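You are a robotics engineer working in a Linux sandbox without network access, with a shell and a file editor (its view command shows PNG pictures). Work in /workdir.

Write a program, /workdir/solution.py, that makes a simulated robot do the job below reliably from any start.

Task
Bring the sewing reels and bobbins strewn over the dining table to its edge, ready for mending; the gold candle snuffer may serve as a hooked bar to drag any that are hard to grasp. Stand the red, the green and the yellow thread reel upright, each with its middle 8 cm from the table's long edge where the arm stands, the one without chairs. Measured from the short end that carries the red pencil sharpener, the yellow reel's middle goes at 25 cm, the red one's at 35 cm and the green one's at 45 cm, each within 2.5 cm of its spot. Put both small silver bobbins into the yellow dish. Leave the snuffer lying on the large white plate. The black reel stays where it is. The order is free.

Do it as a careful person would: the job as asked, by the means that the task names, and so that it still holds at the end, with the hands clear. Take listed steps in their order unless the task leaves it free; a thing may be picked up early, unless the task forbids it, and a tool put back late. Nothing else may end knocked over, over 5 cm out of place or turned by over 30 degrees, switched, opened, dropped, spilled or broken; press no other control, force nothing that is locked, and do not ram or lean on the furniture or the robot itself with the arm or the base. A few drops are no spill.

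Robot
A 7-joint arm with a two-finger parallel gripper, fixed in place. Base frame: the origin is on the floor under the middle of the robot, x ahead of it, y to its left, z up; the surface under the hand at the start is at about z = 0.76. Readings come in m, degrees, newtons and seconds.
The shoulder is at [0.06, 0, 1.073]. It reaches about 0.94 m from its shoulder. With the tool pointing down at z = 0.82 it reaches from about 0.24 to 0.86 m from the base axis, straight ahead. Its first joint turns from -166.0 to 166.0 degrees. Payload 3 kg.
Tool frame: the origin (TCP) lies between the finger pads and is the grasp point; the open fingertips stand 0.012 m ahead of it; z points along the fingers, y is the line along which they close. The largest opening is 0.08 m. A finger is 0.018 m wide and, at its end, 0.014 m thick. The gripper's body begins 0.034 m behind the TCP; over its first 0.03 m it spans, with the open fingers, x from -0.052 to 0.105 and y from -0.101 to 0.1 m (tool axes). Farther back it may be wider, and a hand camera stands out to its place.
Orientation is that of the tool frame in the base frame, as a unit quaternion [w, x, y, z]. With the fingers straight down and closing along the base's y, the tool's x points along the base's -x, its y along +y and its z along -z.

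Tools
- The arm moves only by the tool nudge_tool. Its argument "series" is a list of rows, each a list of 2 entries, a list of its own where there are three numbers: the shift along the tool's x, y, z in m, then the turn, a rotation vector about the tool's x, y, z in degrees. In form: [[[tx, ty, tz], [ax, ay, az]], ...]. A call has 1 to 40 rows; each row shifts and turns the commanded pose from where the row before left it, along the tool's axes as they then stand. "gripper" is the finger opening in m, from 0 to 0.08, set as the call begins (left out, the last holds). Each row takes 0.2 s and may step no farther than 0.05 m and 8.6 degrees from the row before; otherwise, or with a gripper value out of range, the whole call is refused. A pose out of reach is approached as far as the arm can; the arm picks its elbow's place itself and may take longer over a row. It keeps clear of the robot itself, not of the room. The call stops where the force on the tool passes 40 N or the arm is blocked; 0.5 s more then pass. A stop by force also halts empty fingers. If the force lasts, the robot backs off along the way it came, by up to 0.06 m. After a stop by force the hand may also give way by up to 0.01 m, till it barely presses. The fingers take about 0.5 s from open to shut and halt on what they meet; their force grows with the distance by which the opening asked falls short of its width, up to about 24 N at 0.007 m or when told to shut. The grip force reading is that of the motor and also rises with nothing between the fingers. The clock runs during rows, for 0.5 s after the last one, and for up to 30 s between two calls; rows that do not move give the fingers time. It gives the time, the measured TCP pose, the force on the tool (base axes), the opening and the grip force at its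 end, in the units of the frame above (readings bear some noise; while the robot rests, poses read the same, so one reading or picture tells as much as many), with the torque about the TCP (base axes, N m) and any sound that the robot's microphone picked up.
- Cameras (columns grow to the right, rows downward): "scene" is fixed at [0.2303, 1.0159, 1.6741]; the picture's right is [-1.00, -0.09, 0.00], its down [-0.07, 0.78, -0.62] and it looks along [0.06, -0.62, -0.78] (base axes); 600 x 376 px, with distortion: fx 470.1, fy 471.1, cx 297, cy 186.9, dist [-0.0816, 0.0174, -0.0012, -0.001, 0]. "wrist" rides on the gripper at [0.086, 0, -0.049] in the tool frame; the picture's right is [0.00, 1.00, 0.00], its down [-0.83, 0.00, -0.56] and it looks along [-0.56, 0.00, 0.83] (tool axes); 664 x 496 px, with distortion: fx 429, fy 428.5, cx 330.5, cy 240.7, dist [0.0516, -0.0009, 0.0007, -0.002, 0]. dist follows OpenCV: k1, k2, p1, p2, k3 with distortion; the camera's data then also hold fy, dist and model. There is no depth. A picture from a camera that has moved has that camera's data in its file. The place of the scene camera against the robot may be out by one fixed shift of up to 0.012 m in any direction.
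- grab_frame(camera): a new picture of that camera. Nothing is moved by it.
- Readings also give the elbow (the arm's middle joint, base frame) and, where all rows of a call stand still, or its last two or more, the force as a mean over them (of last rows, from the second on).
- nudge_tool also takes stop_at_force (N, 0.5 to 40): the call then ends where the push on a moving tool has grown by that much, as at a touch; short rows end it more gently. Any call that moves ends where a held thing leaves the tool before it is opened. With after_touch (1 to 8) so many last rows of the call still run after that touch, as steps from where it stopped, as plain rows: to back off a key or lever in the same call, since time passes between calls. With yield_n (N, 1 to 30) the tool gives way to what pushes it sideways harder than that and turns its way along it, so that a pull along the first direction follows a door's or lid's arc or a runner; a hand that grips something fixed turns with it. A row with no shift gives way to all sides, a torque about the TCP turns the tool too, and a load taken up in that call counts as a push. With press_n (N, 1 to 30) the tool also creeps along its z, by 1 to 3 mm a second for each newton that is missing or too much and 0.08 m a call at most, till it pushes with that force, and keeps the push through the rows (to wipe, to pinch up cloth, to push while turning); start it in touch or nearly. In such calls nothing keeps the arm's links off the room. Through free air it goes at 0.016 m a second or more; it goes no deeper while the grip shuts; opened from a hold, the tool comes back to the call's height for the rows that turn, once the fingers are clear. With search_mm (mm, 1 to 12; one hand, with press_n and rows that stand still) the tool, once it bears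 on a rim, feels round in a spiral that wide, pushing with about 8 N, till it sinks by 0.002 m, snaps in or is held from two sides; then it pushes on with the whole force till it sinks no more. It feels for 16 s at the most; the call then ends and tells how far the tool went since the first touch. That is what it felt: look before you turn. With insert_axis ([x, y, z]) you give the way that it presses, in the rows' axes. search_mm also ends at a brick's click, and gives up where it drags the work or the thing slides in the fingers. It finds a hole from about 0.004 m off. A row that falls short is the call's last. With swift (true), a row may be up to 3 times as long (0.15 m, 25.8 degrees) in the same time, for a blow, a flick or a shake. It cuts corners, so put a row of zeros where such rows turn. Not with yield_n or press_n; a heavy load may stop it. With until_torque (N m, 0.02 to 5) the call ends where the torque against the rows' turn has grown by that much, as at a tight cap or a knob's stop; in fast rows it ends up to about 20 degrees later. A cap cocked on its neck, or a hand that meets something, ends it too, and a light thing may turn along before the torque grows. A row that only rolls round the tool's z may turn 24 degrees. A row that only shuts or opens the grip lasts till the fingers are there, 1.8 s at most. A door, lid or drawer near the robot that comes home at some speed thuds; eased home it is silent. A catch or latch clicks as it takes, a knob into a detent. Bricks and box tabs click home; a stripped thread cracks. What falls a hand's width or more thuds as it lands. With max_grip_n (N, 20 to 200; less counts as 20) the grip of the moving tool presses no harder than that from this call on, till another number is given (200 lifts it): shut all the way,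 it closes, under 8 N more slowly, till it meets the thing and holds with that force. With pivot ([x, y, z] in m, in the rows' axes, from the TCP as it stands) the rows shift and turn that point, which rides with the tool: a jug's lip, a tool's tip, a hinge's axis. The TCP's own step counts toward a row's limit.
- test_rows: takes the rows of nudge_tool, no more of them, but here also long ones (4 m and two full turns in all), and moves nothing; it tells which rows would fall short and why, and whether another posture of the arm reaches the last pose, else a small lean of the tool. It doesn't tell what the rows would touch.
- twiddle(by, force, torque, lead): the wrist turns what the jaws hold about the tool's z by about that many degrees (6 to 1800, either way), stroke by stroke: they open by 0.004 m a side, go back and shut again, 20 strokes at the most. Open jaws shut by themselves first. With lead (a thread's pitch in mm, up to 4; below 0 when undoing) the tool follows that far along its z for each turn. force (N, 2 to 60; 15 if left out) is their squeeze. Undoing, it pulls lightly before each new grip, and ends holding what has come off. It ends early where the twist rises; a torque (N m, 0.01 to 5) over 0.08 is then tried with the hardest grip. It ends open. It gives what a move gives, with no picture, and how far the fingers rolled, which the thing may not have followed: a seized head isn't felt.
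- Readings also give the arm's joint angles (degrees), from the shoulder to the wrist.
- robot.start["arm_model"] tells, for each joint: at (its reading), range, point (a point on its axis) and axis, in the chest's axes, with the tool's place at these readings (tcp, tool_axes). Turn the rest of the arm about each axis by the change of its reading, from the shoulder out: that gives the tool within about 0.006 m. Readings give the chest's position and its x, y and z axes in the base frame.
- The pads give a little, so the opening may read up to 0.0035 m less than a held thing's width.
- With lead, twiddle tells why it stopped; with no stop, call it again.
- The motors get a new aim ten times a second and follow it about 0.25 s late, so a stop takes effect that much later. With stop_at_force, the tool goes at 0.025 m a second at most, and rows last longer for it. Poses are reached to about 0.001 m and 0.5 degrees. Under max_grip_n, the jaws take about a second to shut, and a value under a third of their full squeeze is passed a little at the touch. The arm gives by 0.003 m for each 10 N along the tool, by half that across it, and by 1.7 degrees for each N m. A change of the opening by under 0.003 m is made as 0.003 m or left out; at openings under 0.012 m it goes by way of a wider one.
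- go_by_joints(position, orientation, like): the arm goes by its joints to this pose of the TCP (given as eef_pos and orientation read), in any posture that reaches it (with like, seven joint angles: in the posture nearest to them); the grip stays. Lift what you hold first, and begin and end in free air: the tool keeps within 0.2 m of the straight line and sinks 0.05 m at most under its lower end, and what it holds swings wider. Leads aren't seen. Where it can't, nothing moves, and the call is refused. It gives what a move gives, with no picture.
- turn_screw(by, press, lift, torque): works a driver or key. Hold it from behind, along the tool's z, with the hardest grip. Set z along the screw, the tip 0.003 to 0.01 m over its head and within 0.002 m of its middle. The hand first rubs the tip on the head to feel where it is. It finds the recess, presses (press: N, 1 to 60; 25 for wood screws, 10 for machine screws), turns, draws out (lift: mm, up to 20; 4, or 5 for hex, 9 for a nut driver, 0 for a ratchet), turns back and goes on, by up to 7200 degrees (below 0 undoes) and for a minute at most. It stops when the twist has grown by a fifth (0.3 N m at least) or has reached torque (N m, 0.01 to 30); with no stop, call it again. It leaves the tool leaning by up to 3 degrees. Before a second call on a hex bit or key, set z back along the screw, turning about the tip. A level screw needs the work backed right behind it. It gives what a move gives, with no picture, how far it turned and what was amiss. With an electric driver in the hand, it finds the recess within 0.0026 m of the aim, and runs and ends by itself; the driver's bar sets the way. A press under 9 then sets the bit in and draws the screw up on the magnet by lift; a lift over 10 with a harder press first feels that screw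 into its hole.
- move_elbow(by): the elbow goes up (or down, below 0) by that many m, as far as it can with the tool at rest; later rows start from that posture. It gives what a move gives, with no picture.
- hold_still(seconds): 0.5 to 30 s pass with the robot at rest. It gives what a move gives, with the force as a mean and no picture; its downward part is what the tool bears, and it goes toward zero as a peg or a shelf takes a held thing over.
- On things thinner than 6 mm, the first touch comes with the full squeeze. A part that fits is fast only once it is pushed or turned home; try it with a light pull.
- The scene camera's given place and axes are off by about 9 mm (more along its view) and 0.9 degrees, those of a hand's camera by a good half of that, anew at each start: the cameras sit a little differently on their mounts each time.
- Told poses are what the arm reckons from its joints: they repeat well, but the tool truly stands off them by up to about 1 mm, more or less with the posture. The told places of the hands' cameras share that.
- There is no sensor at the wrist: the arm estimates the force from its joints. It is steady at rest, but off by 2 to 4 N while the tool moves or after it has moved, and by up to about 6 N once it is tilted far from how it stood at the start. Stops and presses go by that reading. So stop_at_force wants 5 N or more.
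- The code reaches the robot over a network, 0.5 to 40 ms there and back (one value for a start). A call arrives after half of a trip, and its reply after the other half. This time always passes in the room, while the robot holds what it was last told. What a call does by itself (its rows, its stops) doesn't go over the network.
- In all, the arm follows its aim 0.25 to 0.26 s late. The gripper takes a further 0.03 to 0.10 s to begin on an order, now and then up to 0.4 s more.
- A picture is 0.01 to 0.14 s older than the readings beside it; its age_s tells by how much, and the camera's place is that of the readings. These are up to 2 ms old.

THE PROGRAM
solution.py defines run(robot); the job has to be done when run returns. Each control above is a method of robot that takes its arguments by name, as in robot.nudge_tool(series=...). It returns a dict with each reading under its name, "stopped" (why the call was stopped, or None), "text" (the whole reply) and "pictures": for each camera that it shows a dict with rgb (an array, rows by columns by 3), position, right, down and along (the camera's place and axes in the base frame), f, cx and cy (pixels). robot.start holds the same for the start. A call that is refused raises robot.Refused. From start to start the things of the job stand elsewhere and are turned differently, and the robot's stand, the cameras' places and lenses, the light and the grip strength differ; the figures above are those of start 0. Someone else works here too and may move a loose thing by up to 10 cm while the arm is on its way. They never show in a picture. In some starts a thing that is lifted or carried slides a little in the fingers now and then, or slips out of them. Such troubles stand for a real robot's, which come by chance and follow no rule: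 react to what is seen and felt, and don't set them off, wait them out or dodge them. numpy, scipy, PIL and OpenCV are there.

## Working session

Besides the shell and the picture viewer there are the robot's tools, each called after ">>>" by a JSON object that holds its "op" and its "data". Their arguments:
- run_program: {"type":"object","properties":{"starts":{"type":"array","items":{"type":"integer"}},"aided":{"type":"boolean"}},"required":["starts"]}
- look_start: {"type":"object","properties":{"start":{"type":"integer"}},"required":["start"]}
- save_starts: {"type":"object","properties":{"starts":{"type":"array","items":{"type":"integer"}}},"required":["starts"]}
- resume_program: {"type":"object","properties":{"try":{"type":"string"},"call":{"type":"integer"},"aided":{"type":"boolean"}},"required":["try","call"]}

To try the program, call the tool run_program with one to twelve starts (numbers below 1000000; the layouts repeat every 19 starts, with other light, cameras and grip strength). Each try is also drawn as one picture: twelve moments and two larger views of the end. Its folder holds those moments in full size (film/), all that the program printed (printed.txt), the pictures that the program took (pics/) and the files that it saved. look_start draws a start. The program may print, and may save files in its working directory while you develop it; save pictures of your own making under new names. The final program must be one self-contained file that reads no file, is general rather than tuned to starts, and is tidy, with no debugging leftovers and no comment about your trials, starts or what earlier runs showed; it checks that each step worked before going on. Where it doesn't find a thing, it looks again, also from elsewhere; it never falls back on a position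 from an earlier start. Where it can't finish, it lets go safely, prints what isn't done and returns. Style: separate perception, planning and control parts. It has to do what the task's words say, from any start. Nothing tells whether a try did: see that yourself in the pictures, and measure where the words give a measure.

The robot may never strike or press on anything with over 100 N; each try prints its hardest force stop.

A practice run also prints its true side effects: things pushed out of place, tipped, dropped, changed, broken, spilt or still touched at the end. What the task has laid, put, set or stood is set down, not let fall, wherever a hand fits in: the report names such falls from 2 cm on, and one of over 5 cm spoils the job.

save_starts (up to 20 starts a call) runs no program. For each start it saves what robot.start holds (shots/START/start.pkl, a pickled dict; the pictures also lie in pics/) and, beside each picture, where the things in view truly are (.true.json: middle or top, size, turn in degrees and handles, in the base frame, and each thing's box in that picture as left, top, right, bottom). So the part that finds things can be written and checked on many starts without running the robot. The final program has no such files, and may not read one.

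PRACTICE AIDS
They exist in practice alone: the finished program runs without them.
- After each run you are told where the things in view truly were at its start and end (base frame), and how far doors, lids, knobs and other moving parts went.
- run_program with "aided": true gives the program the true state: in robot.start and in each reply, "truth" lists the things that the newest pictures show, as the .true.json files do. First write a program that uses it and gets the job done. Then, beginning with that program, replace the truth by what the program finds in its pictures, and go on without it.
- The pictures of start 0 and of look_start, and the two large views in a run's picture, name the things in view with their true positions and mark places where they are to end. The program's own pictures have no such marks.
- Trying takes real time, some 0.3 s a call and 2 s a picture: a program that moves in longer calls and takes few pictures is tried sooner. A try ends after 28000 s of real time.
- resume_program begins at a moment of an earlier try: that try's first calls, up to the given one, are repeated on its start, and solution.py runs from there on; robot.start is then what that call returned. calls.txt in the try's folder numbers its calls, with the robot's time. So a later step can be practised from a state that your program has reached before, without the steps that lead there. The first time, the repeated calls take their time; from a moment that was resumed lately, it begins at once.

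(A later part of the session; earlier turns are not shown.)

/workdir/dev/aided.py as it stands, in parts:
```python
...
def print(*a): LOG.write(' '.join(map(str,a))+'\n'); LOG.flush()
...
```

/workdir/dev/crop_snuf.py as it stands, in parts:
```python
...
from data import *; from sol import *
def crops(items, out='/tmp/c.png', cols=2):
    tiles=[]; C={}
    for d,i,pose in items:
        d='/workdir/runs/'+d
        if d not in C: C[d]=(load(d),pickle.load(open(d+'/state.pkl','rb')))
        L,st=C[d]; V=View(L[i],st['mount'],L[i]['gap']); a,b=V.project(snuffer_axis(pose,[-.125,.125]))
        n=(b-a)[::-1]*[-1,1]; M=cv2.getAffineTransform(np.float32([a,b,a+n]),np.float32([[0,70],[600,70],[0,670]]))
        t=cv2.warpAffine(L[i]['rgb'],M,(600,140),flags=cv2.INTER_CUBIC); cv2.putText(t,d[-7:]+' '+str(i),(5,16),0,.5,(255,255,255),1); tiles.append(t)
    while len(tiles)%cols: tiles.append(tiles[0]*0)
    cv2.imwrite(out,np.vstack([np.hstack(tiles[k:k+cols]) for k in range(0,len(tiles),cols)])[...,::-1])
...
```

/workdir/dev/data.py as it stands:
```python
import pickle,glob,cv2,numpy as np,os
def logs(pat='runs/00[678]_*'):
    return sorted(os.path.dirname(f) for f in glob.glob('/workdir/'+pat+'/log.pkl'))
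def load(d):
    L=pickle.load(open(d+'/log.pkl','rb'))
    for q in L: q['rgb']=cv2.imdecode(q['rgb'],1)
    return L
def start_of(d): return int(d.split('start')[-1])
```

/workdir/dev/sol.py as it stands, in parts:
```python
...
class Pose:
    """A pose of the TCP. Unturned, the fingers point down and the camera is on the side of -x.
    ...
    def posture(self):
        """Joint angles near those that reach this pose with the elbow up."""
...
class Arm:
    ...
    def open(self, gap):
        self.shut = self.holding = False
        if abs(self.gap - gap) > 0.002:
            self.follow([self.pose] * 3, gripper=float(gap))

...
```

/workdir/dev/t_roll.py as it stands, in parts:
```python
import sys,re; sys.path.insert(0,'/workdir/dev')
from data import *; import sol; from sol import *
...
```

>>> {"op": "run_program", "data": {"starts": [28,29,30,31,32,33,34,36,37,38,54]}}

```text
start 28: the program ran to its end; ended at 328 s after 241 calls; force stops 0; side effects: none; picture: runs/020_start28/film.png
truly, at the start (base frame, m): reel of thread middle [0.42, 0.256, 0.78], turned 115.0 degrees; front of the dining table top [0.019, 0.394, 0.76], turned -7.0 degrees; reel of thread middle [0.275, 0.461, 0.78], turned -167.0 degrees; reel of thread middle [0.438, 0.393, 0.78], turned -168.0 degrees; bobbin middle [0.378, 0.361, 0.766], turned 6.0 degrees; sweet dish middle [0.287, 0.301, 0.778], turned 45.0 degrees; bobbin middle [0.689, 0.321, 0.766], turned 32.0 degrees; candle snuffer middle [0.525, 0.749, 0.774], turned 7.0 degrees; side plate middle [0.032, 0.406, 0.77], turned -162.0 degrees
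truly, at the end (base frame, m): reel of thread middle [0.707, 0.262, 0.78], turned 99.0 degrees; front of the dining table top [0.019, 0.394, 0.76], turned -7.0 degrees; reel of thread middle [0.607, 0.275, 0.78], turned 155.0 degrees; reel of thread middle [0.508, 0.286, 0.78], turned 178.0 degrees; bobbin middle [0.293, 0.31, 0.77], turned 10.0 degrees; sweet dish middle [0.286, 0.302, 0.778], turned 45.0 degrees; bobbin middle [0.28, 0.292, 0.77], turned 59.0 degrees; candle snuffer middle [0.034, 0.381, 0.791], turned 90.0 degrees; side plate middle [0.032, 0.406, 0.77], turned -162.0 degrees; calculator equals key middle [-0.036, 0.599, 0.776], slid to -0.0 (shut 0.0, open 0.002); tv remote two key middle [0.066, 0.597, 0.778], slid to -0.0 (shut 0.0, open 0.002); tv remote one key middle [0.054, 0.6, 0.778], slid to -0.0 (shut 0.0, open 0.002); tv remote three key middle [0.079, 0.593, 0.778], slid to -0.0 (shut 0.0, open 0.002); calculator back key middle [-0.064, 0.602, 0.776], slid to -0.0 (shut 0.0, open 0.002); calculator zero key middle [-0.092, 0.605, 0.776], slid to -0.0 (shut 0.0, open 0.002); calculator plus key middle [-0.033, 0.626, 0.776], slid to -0.0 (shut 0.0, open 0.002)
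truly, parts that move: tv remote three key slides from 0 (shut) to 2 (open) mm: -0 at the start, -0 to -0 on the way, -0 at the end; tv remote two key slides from 0 (shut) to 2 (open) mm: -0 at the start, -0 to -0 on the way, -0 at the end; tv remote one key slides from 0 (shut) to 2 (open) mm: -0 at the start, -0 to -0 on the way, -0 at the end; tv remote channel down key slides from 0 (shut) to 2 (open) mm: -0 at the start, -0 to -0 on the way, -0 at the end; calculator equals key slides from 0 (shut) to 2 (open) mm: -0 at the start, -0 to -0 on the way, -0 at the end; calculator back key slides from 0 (shut) to 2 (open) mm: -0 at the start, -0 to -0 on the way, -0 at the end; calculator zero key slides from 0 (shut) to 2 (open) mm: -0 at the start, -0 to -0 on the way, -0 at the end; calculator plus key slides from 0 (shut) to 2 (open) mm: -0 at the start, -0 to -0 on the way, -0 at the end
Done: the reels stand on their spots, the bobbins are in the dish, the snuffer is on the plate.

start 29: the program ran to its end; ended at 377 s after 277 calls; force stops 0; side effects: none; picture: runs/020_start29/film.png
truly, at the start (base frame, m): reel of thread middle [0.512, -0.022, 0.78], turned -80.0 degrees; front of the dining table top [0.46, 0.513, 0.76], turned -84.0 degrees; reel of thread middle [0.562, 0.274, 0.78], turned 168.0 degrees; reel of thread middle [0.379, 0.332, 0.78], turned -94.0 degrees; bobbin middle [0.584, 0.363, 0.766], turned -39.0 degrees; sweet dish middle [0.514, 0.136, 0.778], turned 153.0 degrees; bobbin middle [0.583, -0.123, 0.766], turned -138.0 degrees; candle snuffer middle [0.893, 0.133, 0.774], turned 143.0 degrees; side plate middle [0.417, 0.694, 0.77], turned 151.0 degrees; sponge middle [0.731, 0.059, 0.776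]; tin of shoe polish middle [0.726, -0.082, 0.768], turned -84.0 degrees; long lighter middle [0.749, 0.242, 0.77], turned 6.0 degrees; long lighter button middle [0.731, 0.24, 0.784], slid to -0.0 (shut 0.0, open 0.005); shoe brush middle [0.845, -0.069, 0.778], turned -74.0 degrees
truly, at the end (base frame, m): reel of thread middle [0.485, -0.191, 0.78], turned -112.0 degrees; front of the dining table top [0.46, 0.513, 0.76], turned -84.0 degrees; reel of thread middle [0.474, -0.091, 0.78], turned 126.0 degrees; reel of thread middle [0.464, 0.008, 0.78], turned -134.0 degrees; bobbin middle [0.504, 0.129, 0.77], turned -47.0 degrees; sweet dish middle [0.515, 0.134, 0.778], turned 153.0 degrees; bobbin middle [0.524, 0.138, 0.77], turned -108.0 degrees; candle snuffer middle [0.436, 0.677, 0.791], turned 140.0 degrees; side plate middle [0.417, 0.694, 0.77], turned 151.0 degrees; calculator equals key middle [0.648, 0.612, 0.776], slid to -0.0 (shut 0.0, open 0.002); calculator back key middle [0.645, 0.639, 0.776], slid to -0.0 (shut 0.0, open 0.002); calculator zero key middle [0.642, 0.667, 0.776], slid to -0.0 (shut 0.0, open 0.002); calculator clear key middle [0.639, 0.695, 0.776], slid to -0.0 (shut 0.0, open 0.002); calculator plus key middle [0.675, 0.615, 0.776], slid to -0.0 (shut 0.0, open 0.002); calculator three key middle [0.672, 0.642, 0.776], slid to -0.0 (shut 0.0, open 0.002); calculator two key middle [0.669, 0.67, 0.776], slid to -0.0 (shut 0.0, open 0.002)
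truly, parts that move: long lighter button slides from 0 (shut) to 5 (open) mm: -0 at the start, -0 to -0 on the way, -0 at the end; tv remote channel down key slides from 0 (shut) to 2 (open) mm: -0 at the start, -0 to -0 on the way, -0 at the end; tv remote three key slides from 0 (shut) to 2 (open) mm: -0 at the start, -0 to -0 on the way, -0 at the end; tv remote two key slides from 0 (shut) to 2 (open) mm: -0 at the start, -0 to -0 on the way, -0 at the end; tv remote one key slides from 0 (shut) to 2 (open) mm: -0 at the start, -0 to -0 on the way, -0 at the end; calculator equals key slides from 0 (shut) to 2 (open) mm: -0 at the start, -0 to -0 on the way, -0 at the end; calculator back key slides from 0 (shut) to 2 (open) mm: -0 at the start, -0 to -0 on the way, -0 at the end; calculator zero key slides from 0 (shut) to 2 (open) mm: -0 at the start, -0 to -0 on the way, -0 at the end
Done: the reels stand on their spots, the bobbins are in the dish, the snuffer is on the plate.

start 30: the program ran to its end; ended at 256 s after 196 calls; force stops 0; side effects: none; picture: runs/020_start30/film.png
truly, at the start (base frame, m): reel of thread middle [0.541, 0.071, 0.78], turned -74.0 degrees; front of the dining table top [0.198, 0.6, 0.76], turned -48.0 degrees; reel of thread middle [0.578, 0.169, 0.78], turned 49.0 degrees; reel of thread middle [0.506, 0.264, 0.78], turned 51.0 degrees; bobbin middle [0.412, 0.455, 0.766], turned -79.0 degrees; sweet dish middle [0.395, 0.329, 0.778], turned -160.0 degrees; bobbin middle [0.682, -0.042, 0.766], turned 115.0 degrees; candle snuffer middle [0.652, 0.496, 0.774], turned 42.0 degrees; side plate middle [0.168, 0.663, 0.77], turned -144.0 degrees; long lighter middle [0.589, 0.548, 0.77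], turned 42.0 degrees
truly, at the end (base frame, m): reel of thread middle [0.627, 0.043, 0.78], turned -76.0 degrees; front of the dining table top [0.198, 0.6, 0.76], turned -48.0 degrees; reel of thread middle [0.56, 0.118, 0.78], turned 28.0 degrees; reel of thread middle [0.493, 0.192, 0.78], turned 39.0 degrees; bobbin middle [0.399, 0.341, 0.77], turned -90.0 degrees; sweet dish middle [0.392, 0.332, 0.778], turned -161.0 degrees; bobbin middle [0.383, 0.323, 0.77], turned 163.0 degrees; candle snuffer middle [0.164, 0.64, 0.792], turned 80.0 degrees; side plate middle [0.168, 0.663, 0.77], turned -144.0 degrees; calculator equals key middle [0.293, 0.789, 0.776], slid to -0.0 (shut 0.0, open 0.002); calculator back key middle [0.274, 0.81, 0.776], slid to -0.0 (shut 0.0, open 0.002); calculator zero key middle [0.255, 0.831, 0.776], slid to -0.0 (shut 0.0, open 0.002); tv remote one key middle [0.36, 0.73, 0.778], slid to -0.0 (shut 0.0, open 0.002); tv remote two key middle [0.367, 0.719, 0.778], slid to -0.0 (shut 0.0, open 0.002); calculator clear key middle [0.237, 0.852, 0.776], slid to -0.0 (shut 0.0, open 0.002); tv remote three key middle [0.375, 0.709, 0.778], slid to -0.0 (shut 0.0, open 0.002)
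truly, parts that move: tv remote three key slides from 0 (shut) to 2 (open) mm: -0 at the start, -0 to -0 on the way, -0 at the end; calculator equals key slides from 0 (shut) to 2 (open) mm: -0 at the start, -0 to -0 on the way, -0 at the end; tv remote channel down key slides from 0 (shut) to 2 (open) mm: -0 at the start, -0 to -0 on the way, -0 at the end; calculator back key slides from 0 (shut) to 2 (open) mm: -0 at the start, -0 to -0 on the way, -0 at the end; tv remote two key slides from 0 (shut) to 2 (open) mm: -0 at the start, -0 to -0 on the way, -0 at the end; tv remote one key slides from 0 (shut) to 2 (open) mm: -0 at the start, -0 to -0 on the way, -0 at the end; calculator zero key slides from 0 (shut) to 2 (open) mm: -0 at the start, -0 to -0 on the way, -0 at the end; calculator clear key slides from 0 (shut) to 2 (open) mm: -0 at the start, -0 to -0 on the way, -0 at the end
Done: the reels stand on their spots, the bobbins are in the dish, the snuffer is on the plate.

start 31: the program ran to its end; ended at 264 s after 191 calls; force stops 0; side effects: none; picture: runs/020_start31/film.png
truly, at the start (base frame, m): reel of thread middle [0.481, 0.282, 0.78], turned -65.0 degrees; front of the dining table top [0.177, 0.612, 0.76], turned -45.0 degrees; reel of thread middle [0.446, 0.475, 0.78], turned -71.0 degrees; reel of thread middle [0.472, 0.402, 0.78], turned 157.0 degrees; bobbin middle [0.173, 0.598, 0.766], turned 53.0 degrees; sweet dish middle [0.356, 0.524, 0.778], turned 42.0 degrees; bobbin middle [0.646, 0.246, 0.766], turned -86.0 degrees; candle snuffer middle [0.597, 0.494, 0.774], turned -136.0 degrees; side plate middle [0.091, 0.754, 0.77], turned 31.0 degrees; long lighter middle [0.571, 0.579, 0.77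], turned 45.0 degrees; long lighter button middle [0.558, 0.567, 0.784], slid to -0.0 (shut 0.0, open 0.005)
truly, at the end (base frame, m): reel of thread middle [0.633, 0.078, 0.78], turned -172.0 degrees; front of the dining table top [0.177, 0.612, 0.76], turned -45.0 degrees; reel of thread middle [0.562, 0.149, 0.78], turned -105.0 degrees; reel of thread middle [0.493, 0.22, 0.78], turned 139.0 degrees; bobbin middle [0.352, 0.513, 0.77], turned 34.0 degrees; sweet dish middle [0.358, 0.523, 0.778], turned 42.0 degrees; bobbin middle [0.363, 0.533, 0.77], turned -47.0 degrees; candle snuffer middle [0.068, 0.761, 0.792], turned -20.0 degrees; side plate middle [0.091, 0.754, 0.77], turned 31.0 degrees; calculator equals key middle [0.262, 0.806, 0.776], slid to -0.0 (shut 0.0, open 0.002); calculator back key middle [0.243, 0.826, 0.776], slid to -0.0 (shut 0.0, open 0.002); calculator zero key middle [0.223, 0.846, 0.776], slid to -0.0 (shut 0.0, open 0.002); calculator clear key middle [0.203, 0.866, 0.776], slid to -0.0 (shut 0.0, open 0.002); calculator plus key middle [0.281, 0.825, 0.776], slid to -0.0 (shut 0.0, open 0.002); tv remote one key middle [0.333, 0.75, 0.778], slid to -0.0 (shut 0.0, open 0.002); calculator three key middle [0.262, 0.845, 0.776], slid to -0.0 (shut 0.0, open 0.002)
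truly, parts that move: long lighter button slides from 0 (shut) to 5 (open) mm: -0 at the start, -0 to -0 on the way, -0 at the end; tv remote three key slides from 0 (shut) to 2 (open) mm: -0 at the start, -0 to -0 on the way, -0 at the end; tv remote two key slides from 0 (shut) to 2 (open) mm: -0 at the start, -0 to -0 on the way, -0 at the end; tv remote one key slides from 0 (shut) to 2 (open) mm: -0 at the start, -0 to -0 on the way, -0 at the end; tv remote channel down key slides from 0 (shut) to 2 (open) mm: -0 at the start, -0 to -0 on the way, -0 at the end; calculator equals key slides from 0 (shut) to 2 (open) mm: -0 at the start, -0 to -0 on the way, -0 at the end; calculator back key slides from 0 (shut) to 2 (open) mm: -0 at the start, -0 to -0 on the way, -0 at the end; calculator plus key slides from 0 (shut) to 2 (open) mm: -0 at the start, -0 to -0 on the way, -0 at the end
Done: the reels stand on their spots, the bobbins are in the dish, the snuffer is on the plate.

start 32: the program ran to its end; ended at 263 s after 199 calls; force stops 0; side effects: none; picture: runs/020_start32/film.png
truly, at the start (base frame, m): reel of thread middle [0.657, 0.042, 0.78], turned -169.0 degrees; front of the dining table top [0.199, 0.637, 0.76], turned -49.0 degrees; reel of thread middle [0.435, 0.406, 0.78], turned 117.0 degrees; reel of thread middle [0.362, 0.313, 0.78], turned 18.0 degrees; bobbin middle [0.504, 0.424, 0.766], turned 169.0 degrees; sweet dish middle [0.329, 0.438, 0.778], turned 114.0 degrees; bobbin middle [0.771, 0.113, 0.766], turned -63.0 degrees; candle snuffer middle [0.682, 0.558, 0.774], turned 46.0 degrees; side plate middle [0.124, 0.708, 0.77], turned -91.0 degrees
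truly, at the end (base frame, m): reel of thread middle [0.622, 0.077, 0.78], turned -165.0 degrees; front of the dining table top [0.199, 0.637, 0.76], turned -49.0 degrees; reel of thread middle [0.557, 0.152, 0.78], turned 87.0 degrees; reel of thread middle [0.491, 0.228, 0.78], turned 0.0 degrees; bobbin middle [0.338, 0.445, 0.77], turned -172.0 degrees; sweet dish middle [0.331, 0.436, 0.778], turned 116.0 degrees; bobbin middle [0.324, 0.429, 0.77], turned -61.0 degrees; candle snuffer middle [0.124, 0.682, 0.791], turned 90.0 degrees; side plate middle [0.124, 0.708, 0.77], turned -91.0 degrees; calculator equals key middle [0.296, 0.825, 0.776], slid to -0.0 (shut 0.0, open 0.002); calculator back key middle [0.277, 0.846, 0.776], slid to -0.0 (shut 0.0, open 0.002); calculator zero key middle [0.259, 0.867, 0.776], slid to -0.0 (shut 0.0, open 0.002); calculator clear key middle [0.241, 0.888, 0.776], slid to -0.0 (shut 0.0, open 0.002); tv remote one key middle [0.363, 0.766, 0.778], slid to -0.0 (shut 0.0, open 0.002); tv remote two key middle [0.37, 0.755, 0.778], slid to -0.0 (shut 0.0, open 0.002); calculator plus key middle [0.316, 0.843, 0.776], slid to -0.0 (shut 0.0, open 0.002)
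truly, parts that move: tv remote channel down key slides from 0 (shut) to 2 (open) mm: -0 at the start, -0 to -0 on the way, -0 at the end; tv remote three key slides from 0 (shut) to 2 (open) mm: -0 at the start, -0 to -0 on the way, -0 at the end; tv remote two key slides from 0 (shut) to 2 (open) mm: -0 at the start, -0 to -0 on the way, -0 at the end; tv remote one key slides from 0 (shut) to 2 (open) mm: -0 at the start, -0 to -0 on the way, -0 at the end; calculator equals key slides from 0 (shut) to 2 (open) mm: -0 at the start, -0 to -0 on the way, -0 at the end; calculator back key slides from 0 (shut) to 2 (open) mm: -0 at the start, -0 to -0 on the way, -0 at the end; calculator zero key slides from 0 (shut) to 2 (open) mm: -0 at the start, -0 to -0 on the way, -0 at the end; calculator clear key slides from 0 (shut) to 2 (open) mm: -0 at the start, -0 to -0 on the way, -0 at the end
Done: the reels stand on their spots, the bobbins are in the dish, the snuffer is on the plate.

start 33: the program ran to its end; ended at 254 s after 185 calls; force stops 0; side effects: none; picture: runs/020_start33/film.png
truly, at the start (base frame, m): reel of thread middle [0.411, 0.37, 0.78], turned 93.0 degrees; front of the dining table top [0.174, 0.563, 0.76], turned -45.0 degrees; reel of thread middle [0.498, 0.246, 0.78], turned -17.0 degrees; reel of thread middle [0.513, 0.386, 0.78], turned -108.0 degrees; bobbin middle [0.428, 0.469, 0.766], turned -22.0 degrees; sweet dish middle [0.338, 0.278, 0.778], turned 48.0 degrees; bobbin middle [0.629, 0.239, 0.766], turned 170.0 degrees; candle snuffer middle [0.686, 0.567, 0.774], turned 40.0 degrees; side plate middle [0.185, 0.516, 0.77], turned -69.0 degrees; reel of thread middle [0.801, -0.041, 0.78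], turned -45.0 degrees; tin of shoe polish middle [0.753, 0.264, 0.768], turned -45.0 degrees
truly, at the end (base frame, m): reel of thread middle [0.631, 0.03, 0.78], turned 48.0 degrees; front of the dining table top [0.174, 0.563, 0.76], turned -45.0 degrees; reel of thread middle [0.56, 0.102, 0.78], turned -34.0 degrees; reel of thread middle [0.491, 0.172, 0.78], turned -127.0 degrees; sweet dish middle [0.34, 0.277, 0.778], turned 48.0 degrees; bobbin middle [0.338, 0.266, 0.77], turned 180.0 degrees; candle snuffer middle [0.177, 0.491, 0.791], turned 70.0 degrees; side plate middle [0.185, 0.516, 0.77], turned -69.0 degrees; tv remote three key middle [0.345, 0.681, 0.778], slid to -0.0 (shut 0.0, open 0.002); tv remote two key middle [0.337, 0.691, 0.778], slid to -0.0 (shut 0.0, open 0.002); tv remote one key middle [0.33, 0.702, 0.778], slid to -0.0 (shut 0.0, open 0.002); calculator equals key middle [0.259, 0.757, 0.776], slid to -0.0 (shut 0.0, open 0.002); tv remote channel down key middle [0.355, 0.705, 0.779], slid to -0.0 (shut 0.0, open 0.002); calculator back key middle [0.239, 0.777, 0.776], slid to -0.0 (shut 0.0, open 0.002); calculator zero key middle [0.219, 0.797, 0.776], slid to -0.0 (shut 0.0, open 0.002); calculator plus key middle [0.278, 0.776, 0.776], slid to -0.0 (shut 0.0, open 0.002)
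truly, parts that move: tv remote three key slides from 0 (shut) to 2 (open) mm: -0 at the start, -0 to -0 on the way, -0 at the end; tv remote two key slides from 0 (shut) to 2 (open) mm: -0 at the start, -0 to -0 on the way, -0 at the end; tv remote one key slides from 0 (shut) to 2 (open) mm: -0 at the start, -0 to -0 on the way, -0 at the end; calculator equals key slides from 0 (shut) to 2 (open) mm: -0 at the start, -0 to -0 on the way, -0 at the end; calculator back key slides from 0 (shut) to 2 (open) mm: -0 at the start, -0 to -0 on the way, -0 at the end; calculator zero key slides from 0 (shut) to 2 (open) mm: -0 at the start, -0 to -0 on the way, -0 at the end; calculator clear key slides from 0 (shut) to 2 (open) mm: -0 at the start, -0 to -0 on the way, -0 at the end; calculator two key slides from 0 (shut) to 2 (open) mm: -0 at the start, -0 to -0 on the way, -0 at the end
Done: the reels stand on their spots, the bobbins are in the dish, the snuffer is on the plate.

start 34: the program ran to its end; ended at 251 s after 186 calls; force stops 0; side effects: none; picture: runs/020_start34/film.png
truly, at the start (base frame, m): reel of thread middle [0.559, 0.285, 0.78], turned -90.0 degrees; front of the dining table top [0.144, 0.68, 0.76], turned -44.0 degrees; reel of thread middle [0.648, 0.34, 0.78], turned 96.0 degrees; reel of thread middle [0.421, 0.582, 0.78], turned 38.0 degrees; bobbin middle [0.365, 0.445, 0.766], turned 171.0 degrees; sweet dish middle [0.41, 0.365, 0.778], turned -157.0 degrees; bobbin middle [0.748, 0.159, 0.766], turned 138.0 degrees; candle snuffer middle [0.605, 0.611, 0.774], turned 46.0 degrees; side plate middle [0.149, 0.666, 0.77], turned -156.0 degrees; reel of thread middle [0.785, 0.091, 0.78], turned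 -44.0 degrees
truly, at the end (base frame, m): reel of thread middle [0.613, 0.157, 0.78], turned -104.0 degrees; front of the dining table top [0.144, 0.68, 0.76], turned -44.0 degrees; reel of thread middle [0.542, 0.226, 0.78], turned 91.0 degrees; reel of thread middle [0.469, 0.296, 0.78], turned 20.0 degrees; bobbin middle [0.418, 0.373, 0.77], turned 141.0 degrees; sweet dish middle [0.41, 0.365, 0.778], turned -157.0 degrees; bobbin middle [0.402, 0.356, 0.77], turned 180.0 degrees; candle snuffer middle [0.143, 0.641, 0.791], turned 80.0 degrees; side plate middle [0.149, 0.666, 0.77], turned -156.0 degrees; tv remote three key middle [0.312, 0.802, 0.778], slid to -0.0 (shut 0.0, open 0.002); tv remote two key middle [0.304, 0.812, 0.778], slid to -0.0 (shut 0.0, open 0.002); tv remote one key middle [0.296, 0.822, 0.778], slid to -0.0 (shut 0.0, open 0.002); calculator equals key middle [0.224, 0.876, 0.776], slid to -0.0 (shut 0.0, open 0.002); calculator back key middle [0.204, 0.895, 0.776], slid to -0.0 (shut 0.0, open 0.002); tv remote channel down key middle [0.321, 0.825, 0.779], slid to -0.0 (shut 0.0, open 0.002); calculator zero key middle [0.184, 0.914, 0.776], slid to -0.0 (shut 0.0, open 0.002)
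truly, parts that move: tv remote channel down key slides from 0 (shut) to 2 (open) mm: -0 at the start, -0 to -0 on the way, -0 at the end; tv remote three key slides from 0 (shut) to 2 (open) mm: -0 at the start, -0 to -0 on the way, -0 at the end; tv remote two key slides from 0 (shut) to 2 (open) mm: -0 at the start, -0 to -0 on the way, -0 at the end; tv remote one key slides from 0 (shut) to 2 (open) mm: -0 at the start, -0 to -0 on the way, -0 at the end; calculator equals key slides from 0 (shut) to 2 (open) mm: -0 at the start, -0 to -0 on the way, -0 at the end; calculator back key slides from 0 (shut) to 2 (open) mm: -0 at the start, -0 to -0 on the way, -0 at the end; calculator zero key slides from 0 (shut) to 2 (open) mm: -0 at the start, -0 to -0 on the way, -0 at the end; calculator clear key slides from 0 (shut) to 2 (open) mm: -0 at the start, -0 to -0 on the way, -0 at the end
Done: the reels stand on their spots, the bobbins are in the dish, the snuffer is on the plate.

start 36: the program ran to its end; ended at 269 s after 208 calls; force stops 0; side effects: none; picture: runs/020_start36/film.png
truly, at the start (base frame, m): reel of thread middle [0.435, 0.188, 0.78], turned -137.0 degrees; front of the dining table top [0.208, 0.627, 0.76], turned -51.0 degrees; reel of thread middle [0.642, 0.217, 0.78], turned 15.0 degrees; reel of thread middle [0.45, 0.388, 0.78], turned -39.0 degrees; bobbin middle [0.265, 0.557, 0.766], turned -179.0 degrees; sweet dish middle [0.376, 0.288, 0.778], turned 36.0 degrees; bobbin middle [0.658, 0.153, 0.766], turned 123.0 degrees; candle snuffer middle [0.738, 0.55, 0.774], turned 43.0 degrees; side plate middle [0.093, 0.773, 0.77], turned 4.0 degrees; sponge middle [0.681, 0.39, 0.776]; long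 lighter middle [0.597, 0.554, 0.77], turned 39.0 degrees; long lighter button middle [0.583, 0.543, 0.784], slid to -0.0 (shut 0.0, open 0.005)
truly, at the end (base frame, m): reel of thread middle [0.611, 0.049, 0.78], turned -160.0 degrees; front of the dining table top [0.208, 0.627, 0.76], turned -51.0 degrees; reel of thread middle [0.545, 0.127, 0.78], turned 9.0 degrees; reel of thread middle [0.482, 0.205, 0.78], turned -58.0 degrees; bobbin middle [0.366, 0.28, 0.77], turned 147.0 degrees; sweet dish middle [0.376, 0.288, 0.778], turned 36.0 degrees; bobbin middle [0.384, 0.295, 0.77], turned 121.0 degrees; candle snuffer middle [0.094, 0.747, 0.791], turned 90.0 degrees; side plate middle [0.093, 0.773, 0.77], turned 4.0 degrees; calculator clear key middle [0.26, 0.876, 0.776], slid to -0.0 (shut 0.0, open 0.002); calculator zero key middle [0.278, 0.855, 0.776], slid to -0.0 (shut 0.0, open 0.002); calculator back key middle [0.296, 0.833, 0.776], slid to -0.0 (shut 0.0, open 0.002); calculator equals key middle [0.313, 0.811, 0.776], slid to -0.0 (shut 0.0, open 0.002); calculator one key middle [0.281, 0.893, 0.776], slid to -0.0 (shut 0.0, open 0.002); calculator two key middle [0.299, 0.872, 0.776], slid to -0.0 (shut 0.0, open 0.002); calculator three key middle [0.317, 0.85, 0.776], slid to -0.0 (shut 0.0, open 0.002)
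truly, parts that move: long lighter button slides from 0 (shut) to 5 (open) mm: -0 at the start, -0 to -0 on the way, -0 at the end; tv remote three key slides from 0 (shut) to 2 (open) mm: -0 at the start, -0 to -0 on the way, -0 at the end; tv remote channel down key slides from 0 (shut) to 2 (open) mm: -0 at the start, -0 to -0 on the way, -0 at the end; tv remote two key slides from 0 (shut) to 2 (open) mm: -0 at the start, -0 to -0 on the way, -0 at the end; tv remote one key slides from 0 (shut) to 2 (open) mm: -0 at the start, -0 to -0 on the way, -0 at the end; calculator equals key slides from 0 (shut) to 2 (open) mm: -0 at the start, -0 to -0 on the way, -0 at the end; calculator back key slides from 0 (shut) to 2 (open) mm: -0 at the start, -0 to -0 on the way, -0 at the end; calculator zero key slides from 0 (shut) to 2 (open) mm: -0 at the start, -0 to -0 on the way, -0 at the end
Done: the reels stand on their spots, the bobbins are in the dish, the snuffer is on the plate.

start 37: the program ran to its end; ended at 265 s after 196 calls; force stops 0; side effects: none; picture: runs/020_start37/film.png
truly, at the start (base frame, m): reel of thread middle [0.461, 0.426, 0.78], turned -61.0 degrees; front of the dining table top [0.111, 0.614, 0.76], turned -41.0 degrees; reel of thread middle [0.573, 0.213, 0.78], turned 76.0 degrees; reel of thread middle [0.473, 0.355, 0.78], turned 71.0 degrees; bobbin middle [0.335, 0.572, 0.766], turned -63.0 degrees; sweet dish middle [0.238, 0.439, 0.778], turned -73.0 degrees; bobbin middle [0.495, 0.279, 0.766], turned 80.0 degrees; candle snuffer middle [0.59, 0.578, 0.774], turned 40.0 degrees; side plate middle [0.057, 0.689, 0.77], turned -104.0 degrees; long lighter middle [0.506, 0.614, 0.77],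 turned 49.0 degrees; long lighter button middle [0.495, 0.601, 0.784], slid to -0.0 (shut 0.0, open 0.005); sponge middle [0.619, 0.469, 0.776]; tv remote three key middle [0.272, 0.745, 0.778], slid to -0.0 (shut 0.0, open 0.002); tv remote two key middle [0.264, 0.755, 0.778], slid to -0.0 (shut 0.0, open 0.002); tv remote one key middle [0.255, 0.765, 0.778], slid to -0.0 (shut 0.0, open 0.002); tv remote channel down key middle [0.28, 0.77, 0.779], slid to -0.0 (shut 0.0, open 0.002)
truly, at the end (base frame, m): reel of thread middle [0.611, 0.121, 0.78], turned -92.0 degrees; front of the dining table top [0.111, 0.614, 0.76], turned -41.0 degrees; reel of thread middle [0.534, 0.185, 0.78], turned 70.0 degrees; reel of thread middle [0.459, 0.251, 0.78], turned 62.0 degrees; bobbin middle [0.233, 0.428, 0.77], turned -58.0 degrees; sweet dish middle [0.239, 0.439, 0.778], turned -72.0 degrees; candle snuffer middle [0.051, 0.665, 0.791], turned 80.0 degrees; side plate middle [0.057, 0.689, 0.77], turned -104.0 degrees; calculator equals key middle [0.18, 0.814, 0.776], slid to -0.0 (shut 0.0, open 0.002); calculator back key middle [0.159, 0.832, 0.776], slid to -0.0 (shut 0.0, open 0.002); calculator zero key middle [0.137, 0.851, 0.776], slid to -0.0 (shut 0.0, open 0.002); calculator clear key middle [0.116, 0.869, 0.776], slid to -0.0 (shut 0.0, open 0.002); tv remote one key middle [0.255, 0.765, 0.778], slid to -0.0 (shut 0.0, open 0.002); calculator plus key middle [0.198, 0.835, 0.776], slid to -0.0 (shut 0.0, open 0.002); tv remote two key middle [0.264, 0.755, 0.778], slid to -0.0 (shut 0.0, open 0.002); calculator three key middle [0.176, 0.853, 0.776], slid to -0.0 (shut 0.0, open 0.002)
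truly, parts that move: long lighter button slides from 0 (shut) to 5 (open) mm: -0 at the start, -0 to -0 on the way, -0 at the end; tv remote three key slides from 0 (shut) to 2 (open) mm: -0 at the start, -0 to -0 on the way, -0 at the end; tv remote two key slides from 0 (shut) to 2 (open) mm: -0 at the start, -0 to -0 on the way, -0 at the end; tv remote one key slides from 0 (shut) to 2 (open) mm: -0 at the start, -0 to -0 on the way, -0 at the end; tv remote channel down key slides from 0 (shut) to 2 (open) mm: -0 at the start, -0 to -0 on the way, -0 at the end; calculator equals key slides from 0 (shut) to 2 (open) mm: -0 at the start, -0 to -0 on the way, -0 at the end; calculator back key slides from 0 (shut) to 2 (open) mm: -0 at the start, -0 to -0 on the way, -0 at the end; calculator zero key slides from 0 (shut) to 2 (open) mm: -0 at the start, -0 to -0 on the way, -0 at the end
Done: the reels stand on their spots, the bobbins are in the dish, the snuffer is on the plate.

start 38: the program ran to its end; ended at 250 s after 181 calls; force stops 0; side effects: none; picture: runs/020_start38/film.png
truly, at the start (base frame, m): reel of thread middle [0.504, 0.412, 0.78], turned -41.0 degrees; front of the dining table top [0.136, 0.631, 0.76], turned -38.0 degrees; reel of thread middle [0.485, 0.322, 0.78], turned -52.0 degrees; reel of thread middle [0.415, 0.448, 0.78], turned -74.0 degrees; bobbin middle [0.336, 0.534, 0.766], turned -49.0 degrees; sweet dish middle [0.326, 0.382, 0.778], turned 125.0 degrees; bobbin middle [0.713, 0.118, 0.766], turned -166.0 degrees; candle snuffer middle [0.56, 0.588, 0.774], turned -138.0 degrees; side plate middle [0.118, 0.616, 0.77], turned -157.0 degrees
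truly, at the end (base frame, m): reel of thread middle [0.654, 0.158, 0.78], turned -69.0 degrees; front of the dining table top [0.136, 0.631, 0.76], turned -38.0 degrees; reel of thread middle [0.575, 0.22, 0.78], turned -67.0 degrees; reel of thread middle [0.496, 0.282, 0.78], turned -93.0 degrees; bobbin middle [0.334, 0.391, 0.77], turned -56.0 degrees; sweet dish middle [0.327, 0.382, 0.778], turned 125.0 degrees; bobbin middle [0.32, 0.373, 0.77], turned -122.0 degrees; candle snuffer middle [0.122, 0.638, 0.792], turned -100.0 degrees; side plate middle [0.118, 0.616, 0.77], turned -157.0 degrees; calculator equals key middle [0.196, 0.834, 0.776], slid to -0.0 (shut 0.0, open 0.002); calculator back key middle [0.174, 0.851, 0.776], slid to -0.0 (shut 0.0, open 0.002); tv remote one key middle [0.273, 0.788, 0.778], slid to -0.0 (shut 0.0, open 0.002); tv remote two key middle [0.282, 0.778, 0.778], slid to -0.0 (shut 0.0, open 0.002); tv remote three key middle [0.291, 0.769, 0.778], slid to -0.0 (shut 0.0, open 0.002); calculator zero key middle [0.152, 0.869, 0.776], slid to -0.0 (shut 0.0, open 0.002); calculator plus key middle [0.213, 0.855, 0.776], slid to -0.0 (shut 0.0, open 0.002)
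truly, parts that move: long lighter button slides from 0 (shut) to 5 (open) mm: -0 at the start, -0 to -0 on the way, -0 at the end; tv remote three key slides from 0 (shut) to 2 (open) mm: -0 at the start, -0 to -0 on the way, -0 at the end; tv remote two key slides from 0 (shut) to 2 (open) mm: -0 at the start, -0 to -0 on the way, -0 at the end; tv remote one key slides from 0 (shut) to 2 (open) mm: -0 at the start, -0 to -0 on the way, -0 at the end; calculator equals key slides from 0 (shut) to 2 (open) mm: -0 at the start, -0 to -0 on the way, -0 at the end; tv remote channel down key slides from 0 (shut) to 2 (open) mm: -0 at the start, -0 to -0 on the way, -0 at the end; calculator back key slides from 0 (shut) to 2 (open) mm: -0 at the start, -0 to -0 on the way, -0 at the end; calculator zero key slides from 0 (shut) to 2 (open) mm: -0 at the start, -0 to -0 on the way, -0 at the end
Done: the reels stand on their spots, the bobbins are in the dish, the snuffer is on the plate.

start 54: the program ran to its end; ended at 262 s after 197 calls; force stops 0; side effects: none; picture: runs/020_start54/film.png
truly, at the start (base frame, m): reel of thread middle [0.512, 0.102, 0.78], turned 93.0 degrees; front of the dining table top [0.035, 0.578, 0.76], turned -44.0 degrees; reel of thread middle [0.206, 0.299, 0.78], turned 60.0 degrees; reel of thread middle [0.252, 0.402, 0.78], turned -152.0 degrees; bobbin middle [0.335, 0.448, 0.766], turned -99.0 degrees; sweet dish middle [0.173, 0.371, 0.778], turned 37.0 degrees; bobbin middle [0.617, 0.104, 0.766], turned -68.0 degrees; candle snuffer middle [0.6, 0.667, 0.774], turned 139.0 degrees; side plate middle [0.035, 0.588, 0.77], turned 54.0 degrees; long lighter button middle [0.418, 0.542,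 0.784], slid to -0.0 (shut 0.0, open 0.005); long lighter middle [0.43, 0.555, 0.77], turned 46.0 degrees; sponge middle [0.534, 0.403, 0.776]; two rand coin middle [0.42, 0.678, 0.765], turned -34.0 degrees; two rand coin middle [0.398, 0.7, 0.765], turned -40.0 degrees; five rand coin middle [0.376, 0.722, 0.765], turned -117.0 degrees; five rand coin middle [0.448, 0.707, 0.765], turned -103.0 degrees
truly, at the end (base frame, m): reel of thread middle [0.506, 0.054, 0.78], turned 85.0 degrees; front of the dining table top [0.035, 0.578, 0.76], turned -44.0 degrees; reel of thread middle [0.434, 0.124, 0.78], turned -5.0 degrees; reel of thread middle [0.362, 0.193, 0.78], turned -174.0 degrees; sweet dish middle [0.173, 0.37, 0.778], turned 37.0 degrees; bobbin middle [0.171, 0.359, 0.77], turned 10.0 degrees; candle snuffer middle [0.053, 0.604, 0.791], turned -144.0 degrees; side plate middle [0.035, 0.588, 0.77], turned 54.0 degrees; tv remote two key middle [0.196, 0.71, 0.778], slid to -0.0 (shut 0.0, open 0.002); tv remote three key middle [0.204, 0.699, 0.778], slid to -0.0 (shut 0.0, open 0.002); tv remote one key middle [0.188, 0.72, 0.778], slid to -0.0 (shut 0.0, open 0.002); calculator equals key middle [0.116, 0.774, 0.776], slid to -0.0 (shut 0.0, open 0.002); calculator back key middle [0.096, 0.793, 0.776], slid to -0.0 (shut 0.0, open 0.002); tv remote channel down key middle [0.213, 0.723, 0.779], slid to -0.0 (shut 0.0, open 0.002); calculator zero key middle [0.076, 0.812, 0.776], slid to -0.0 (shut 0.0, open 0.002); calculator plus key middle [0.135, 0.793, 0.776], slid to -0.0 (shut 0.0, open 0.002)
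truly, parts that move: long lighter button slides from 0 (shut) to 5 (open) mm: -0 at the start, -0 to -0 on the way, -0 at the end; tv remote three key slides from 0 (shut) to 2 (open) mm: -0 at the start, -0 to -0 on the way, -0 at the end; tv remote two key slides from 0 (shut) to 2 (open) mm: -0 at the start, -0 to -0 on the way, -0 at the end; tv remote one key slides from 0 (shut) to 2 (open) mm: -0 at the start, -0 to -0 on the way, -0 at the end; calculator equals key slides from 0 (shut) to 2 (open) mm: -0 at the start, -0 to -0 on the way, -0 at the end; calculator back key slides from 0 (shut) to 2 (open) mm: -0 at the start, -0 to -0 on the way, -0 at the end; calculator zero key slides from 0 (shut) to 2 (open) mm: -0 at the start, -0 to -0 on the way, -0 at the end; calculator clear key slides from 0 (shut) to 2 (open) mm: -0 at the start, -0 to -0 on the way, -0 at the end
Done: the reels stand on their spots, the bobbins are in the dish, the snuffer is on the plate.
```

```bash
cd /workdir; cp dev/sol.py dev/good_020.py; grep "TROUBLE\|False\|parking\|righting\|_roll P" runs/020_*/dbg.txt | sed 's/runs.020_//; s/.dbg.txt//; s/  */ /g' | cut -c1-120; for d in runs/020_*; do echo -n "${d: -2}: "; grep snuffer_roll $d/dbg.txt | awk '{printf "%.2f ", $4}'; grep -o "pics [0-9]*" $d/dbg.txt; done; cat dev/truth.py; cat > dev/finals.py <<'EOF'
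import sys; sys.path.insert(0,'/workdir/dev')
from data import *
T=[]
for d in logs('runs/%s_*'%sys.argv[1]):
    L=load(d); a=[q for q in L if 'gather_bobbins/inspect' in q['tag']][-1]['rgb']
    t=a[140:340,230:430].copy(); cv2.putText(t,d[-2:],(5,20),0,.6,(255,255,255),1); T.append(t)
while len(T)%6: T.append(T[0]*0)
cv2.imwrite('/tmp/c.png',np.vstack([np.hstack(T[k:k+6]) for k in range(0,len(T),6)])[...,::-1])
EOF
python3 dev/finals.py 020
```

```text
start28: 229.3 TROUBLE the arm fell short of its goal [0.1116, 0.4028, 0.8377] [131.9, 20.5, -43.1, 167.9, -0.4, -32.6, 
start28: 229.3 plan_parking Pose([0.404 0.463 0.778] yaw23 tw-30 p35 r3 st0.618) 0.2s
start28: 233.3 TROUBLE the arm fell short of its goal [0.1814, 0.4158, 0.8442] [103.9, 27.6, -5.9, 133.7, 112.9, -32.9, 
start28: 242.4 TROUBLE the arm fell short of its goal [0.1578, 0.4082, 0.8499] [110.8, 26.4, -9.3, 135.3, 115.9, -32.7, 
start28: 243.1 TROUBLE the arm fell short of its goal [0.159, 0.4067, 0.8586] [110.6, 24.8, -9.1, 136.1, 115.7, -33.3, -
start28: 243.9 TROUBLE the arm fell short of its goal [0.1595, 0.4052, 0.8671] [113.1, 23.3, -11.6, 137.0, 116.3, -32.8,
start28: 244.6 TROUBLE the arm fell short of its goal [0.1599, 0.4033, 0.8741] [113.5, 21.7, -11.9, 138.2, 115.4, -33.0,
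start28: 245.3 TROUBLE the arm fell short of its goal [0.1602, 0.402, 0.8825] [113.5, 20.2, -11.9, 139.1, 115.0, -33.5, 
start28: 246.1 TROUBLE the arm fell short of its goal [0.1606, 0.4016, 0.8867] [116.2, 19.7, -14.5, 139.3, 115.5, -33.1,
start28: 246.8 TROUBLE the arm fell short of its goal [0.1605, 0.4018, 0.8907] [116.3, 18.6, -14.6, 140.0, 114.9, -33.0,
start28: 247.5 TROUBLE the arm fell short of its goal [0.1612, 0.4001, 0.8947] [115.9, 17.8, -14.4, 140.2, 115.3, -33.3,
start28: 248.3 TROUBLE the arm fell short of its goal [0.1611, 0.3987, 0.9017] [120.3, 16.7, -18.6, 141.2, 115.3, -32.8,
start28: 249.0 TROUBLE the arm fell short of its goal [0.1611, 0.3986, 0.9047] [120.6, 16.2, -18.7, 141.6, 114.5, -33.0,
start28: 249.8 TROUBLE the arm fell short of its goal [0.1621, 0.3984, 0.9082] [120.2, 15.5, -18.5, 141.6, 114.9, -33.4,
start28: 250.5 TROUBLE the arm fell short of its goal [0.1617, 0.3972, 0.9121] [123.5, 14.8, -21.9, 142.1, 115.4, -32.7,
start28: 251.2 TROUBLE the arm fell short of its goal [0.1618, 0.3967, 0.9161] [123.9, 14.0, -22.0, 142.7, 114.7, -33.1,
start28: 252.0 TROUBLE the arm fell short of its goal [0.1627, 0.3965, 0.919] [123.5, 13.5, -21.9, 142.6, 115.0, -33.4, 
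start28: 252.7 TROUBLE the arm fell short of its goal [0.1627, 0.3962, 0.9229] [128.2, 13.0, -26.5, 143.1, 115.1, -32.8,
start28: 253.4 TROUBLE the arm fell short of its goal [0.1635, 0.3949, 0.926] [128.6, 12.3, -26.7, 143.9, 114.0, -33.1, 
start28: 254.2 TROUBLE the arm fell short of its goal [0.1629, 0.3946, 0.9293] [132.5, 12.1, -30.5, 144.0, 114.4, -32.7,
start28: 254.9 TROUBLE the arm fell short of its goal [0.1638, 0.3942, 0.9325] [132.2, 11.4, -30.5, 144.1, 114.6, -33.1,
start28: 255.6 TROUBLE the arm fell short of its goal [0.1635, 0.3931, 0.9355] [135.1, 11.0, -33.2, 144.6, 114.2, -33.1,
start28: 256.4 TROUBLE the arm fell short of its goal [0.1646, 0.393, 0.9405] [139.6, 9.9, -37.9, 145.3, 113.9, -32.5, -
start28: 257.1 TROUBLE the arm fell short of its goal [0.1645, 0.3929, 0.9441] [139.9, 9.2, -38.0, 145.7, 113.0, -33.1, 
start29: 112.2 shows_spool_at False 0.0s
start29: 232.6 TROUBLE it slipped out of the fingers [0.7154, 0.2476, 0.8324] [25.6, 41.0, -4.4, 97.5, -8.5, 34.1, 53.5]
start29: 262.8 plan_parking Pose([0.629 0.302 0.775] yaw28 tw0 p-5 r0 st0.546) 0.3s
start29: 293.6 plan_snuffer_roll Pose([0.672 0.315 0.793] yaw28 tw1 p0 r0 st0.604) Pose([0.656 0.345 0.793] yaw28 tw-2 p
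start30: 137.4 shows_spool_at False 0.0s
start36: 201.2 TROUBLE it slipped out of the fingers [0.6857, 0.5006, 0.8289] [37.5, 59.3, 1.6, 64.7, -0.7, 45.8, -4.2] 
start37: 91.4 shows_spool_at False 0.0s
start54: 88.8 shows_spool_at False 0.0s
28: 0.01 -0.02 0.05 -0.05 -0.21 -0.21 -0.17 -0.17 pics 66
29: -0.08 -0.09 0.29 0.34 0.00 0.22 0.22 0.32 -0.37 -0.37 0.02 -0.05 0.02 -0.06 pics 86
30: -0.02 -0.17 -0.24 -0.24 -0.17 -0.17 pics 60
31: -0.39 -0.39 0.00 -0.09 -0.00 -0.08 pics 59
32: -0.04 -0.15 -0.17 -0.17 -0.18 -0.18 pics 60
33: 0.02 -0.09 -0.21 -0.21 -0.21 -0.21 pics 57
34: -0.00 -0.11 -0.15 -0.15 -0.16 -0.16 pics 57
36: 0.03 -0.10 0.07 -0.03 -0.19 -0.19 -0.22 -0.22 pics 65
37: -0.01 -0.10 -0.20 -0.20 -0.24 -0.24 pics 60
38: -0.37 -0.37 -0.39 -0.39 -0.38 -0.38 pics 55
54: 0.03 0.00 -0.14 -0.14 -0.13 -0.13 pics 60
import json,numpy as np
def truth(s):
    T={}
    for c in ['scene','wrist']:
        for t in json.load(open(f'/workdir/shots/{s%19}/pics/000_{c}.true.json'))['things']:
            T[(t['name'],tuple(t.get('centre',t.get('top'))))]=t
    return list(T.values())
def frame(s):
    f=[t for t in truth(s) if t['name'].startswith('front')][0]
    a=np.radians(f['yaw']); u=-np.array([np.cos(a),np.sin(a)]); v=np.array([-np.sin(a),np.cos(a)])
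    return np.array(f['top'][:2])-.95*u-.135*v,u,v
if __name__=='__main__':
  for s in range(19):
    c,u,v=frame(s); f=lambda p:'(%.2f %.2f)'%((np.array(p[:2])-c)@u,(np.array(p[:2])-c)@v)
    o=f'{s} sh{f([.06,0])} '
    for n in ['reel of thread','bobbin','sweet dish','side plate','candle snuffer']:
        o+=n[:4]+''.join(f(t['centre']) for t in truth(s) if t['name']==n)+' '
    t=[t for t in truth(s) if t['name']=='candle snuffer'][0]; a=np.radians(t['yaw']); d=np.array([np.cos(a),np.sin(a)]); p=np.array(t['centre'][:2])-[.06,0]
    o+='r bell %.3f mid %.3f handle %.3f ang %.0f'%(np.linalg.norm(p+.095*d),np.linalg.norm(p),np.linalg.norm(p-.075*d),np.degrees(np.arccos(d@p/np.linalg.norm(p))))
    print(o)
  import pickle
  for s,px in [(0,(463,160)),(9,(483,192)),(5,(492,172))]:
    p=pickle.load(open(f'shots/{s}/start.pkl','rb'))['pictures']['scene']
    d=p['along']+p['right']*(px[0]-p['cx'])/p['f']+p['down']*(px[1]-p['cy'])/p['f']
    print(p['position']+d*(.75-p['position'][2])/d[2])
```

View /tmp/c.png

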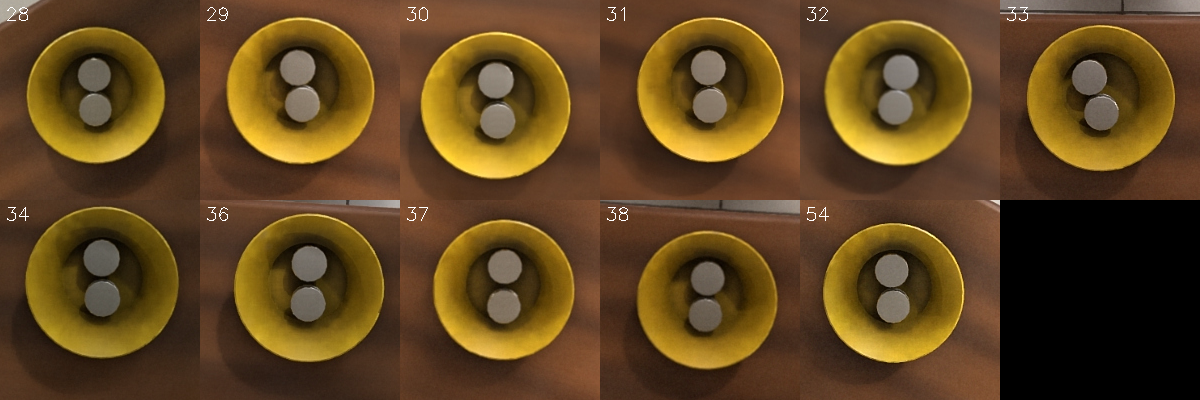

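```bash
cd /workdir && awk '$1>200 && $1<243' runs/020_start28/dbg.txt | grep -v " pic \|shows" | sed 's/  */ /g' | cut -c1-250; python3 - <<'EOF'
import pickle,sys,re,glob; sys.path.insert(0,'dev')
from sol import *
s=pickle.load(open('shots/0/start.pkl','rb')); print([j['range'] for j in s['arm_model']['joints']] if isinstance(s['arm_model'],dict) else s['arm_model'])
R=[]
for f in glob.glob('runs/0[12]*/dbg.txt'):
    for l in open(f):
        m=re.search(r'(plan_\w+) .*?Pose\(\[(.*?)\] yaw(\S+) tw\S+ p(\S+) r(\S+)',l)
        if m:
            p=Pose(np.array(m[2].split(),float),float(m[3]),float(m[4]),float(m[5])); R.append((m[1],f[5:16],np.round(p.posture())))
for k in (0,1,3,5,6):
    R.sort(key=lambda r:r[2][k]); print('j',k+1,[(r[0][5:],r[1],int(r[2][k])) for r in R[:3]+R[-3:]])
EOF
```

```text
 204.7 triangulate_snuffer [0.524 0.749 6.6 0. 0. ] 0.1s
 204.7 snuffer_roll 130.0 0.013855480899413353 0.0s
 210.0 triangulate_snuffer [0.524 0.748 6.6 0. 0. ] 0.1s
 210.0 snuffer_roll 110.0 -0.02067848977943254 0.0s
 210.0 plan_snuffer_grasp Grasp(Pose([0.447 0.739 0.778] yaw187 tw124 p35 r3 st0.696) gap0.031 s-0.070) 0.2s
 219.2 nudge_tool z0.7777 goal0.7784 gap 0.0307 j3 -17.1
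 220.5 nudge_tool z0.7778 goal0.7784 gap 0.0145 j3 -17.1
 220.5 plan_snuffer_rest Pose([0.014 0.304 0.799] yaw-100 tw161 p32 r3 st0.186) 0.0s
 220.5 plan_carry path26 z0.838 mid[0.222 0.513 0.838] 0.0s
 225.4 nudge_tool z0.8374 goal0.8381 gap 0.0145 j3 -64.0
 227.4 move_elbow z0.8371 goal0.8381 gap 0.0145 j3 -28.1
 229.3 TROUBLE the arm fell short of its goal [0.1116, 0.4028, 0.8377] [131.9, 20.5, -43.1, 167.9, -0.4, -32.6, -147.6] 0.0145 ['lay_snuffer', 'bring_over', 'carry', 'follow', '_c', 'call']
 229.3 plan_parking Pose([0.404 0.463 0.778] yaw23 tw-30 p35 r3 st0.618) 0.2s
 229.3 plan_carry path33 z0.846 mid[0.258 0.433 0.846] 0.0s
 230.2 nudge_tool z0.8456 goal0.8455 gap 0.0145 j3 -44.9
 233.3 TROUBLE the arm fell short of its goal [0.1814, 0.4158, 0.8442] [103.9, 27.6, -5.9, 133.7, 112.9, -32.9, -209.3] 0.0145 ['pursue', 'let_go', 'carry', 'follow', '_c', 'call']
 236.9 nudge_tool touch z0.7781 goal0.7725 gap 0.0143 j3 -11.2
 238.0 nudge_tool touch z0.7780 goal0.7725 gap 0.0143 j3 -11.2
 239.0 nudge_tool touch z0.7780 goal0.7725 gap 0.0145 j3 -11.3
 242.4 TROUBLE the arm fell short of its goal [0.1578, 0.4082, 0.8499] [110.8, 26.4, -9.3, 135.3, 115.9, -32.7, -208.2] 0.0246 ['let_go', 'rise', 'move_straight', 'follow', '_c', 'call']Traceback (most recent call last):
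  File "<stdin>", line 3, in <module>
KeyError: 'joints'
```

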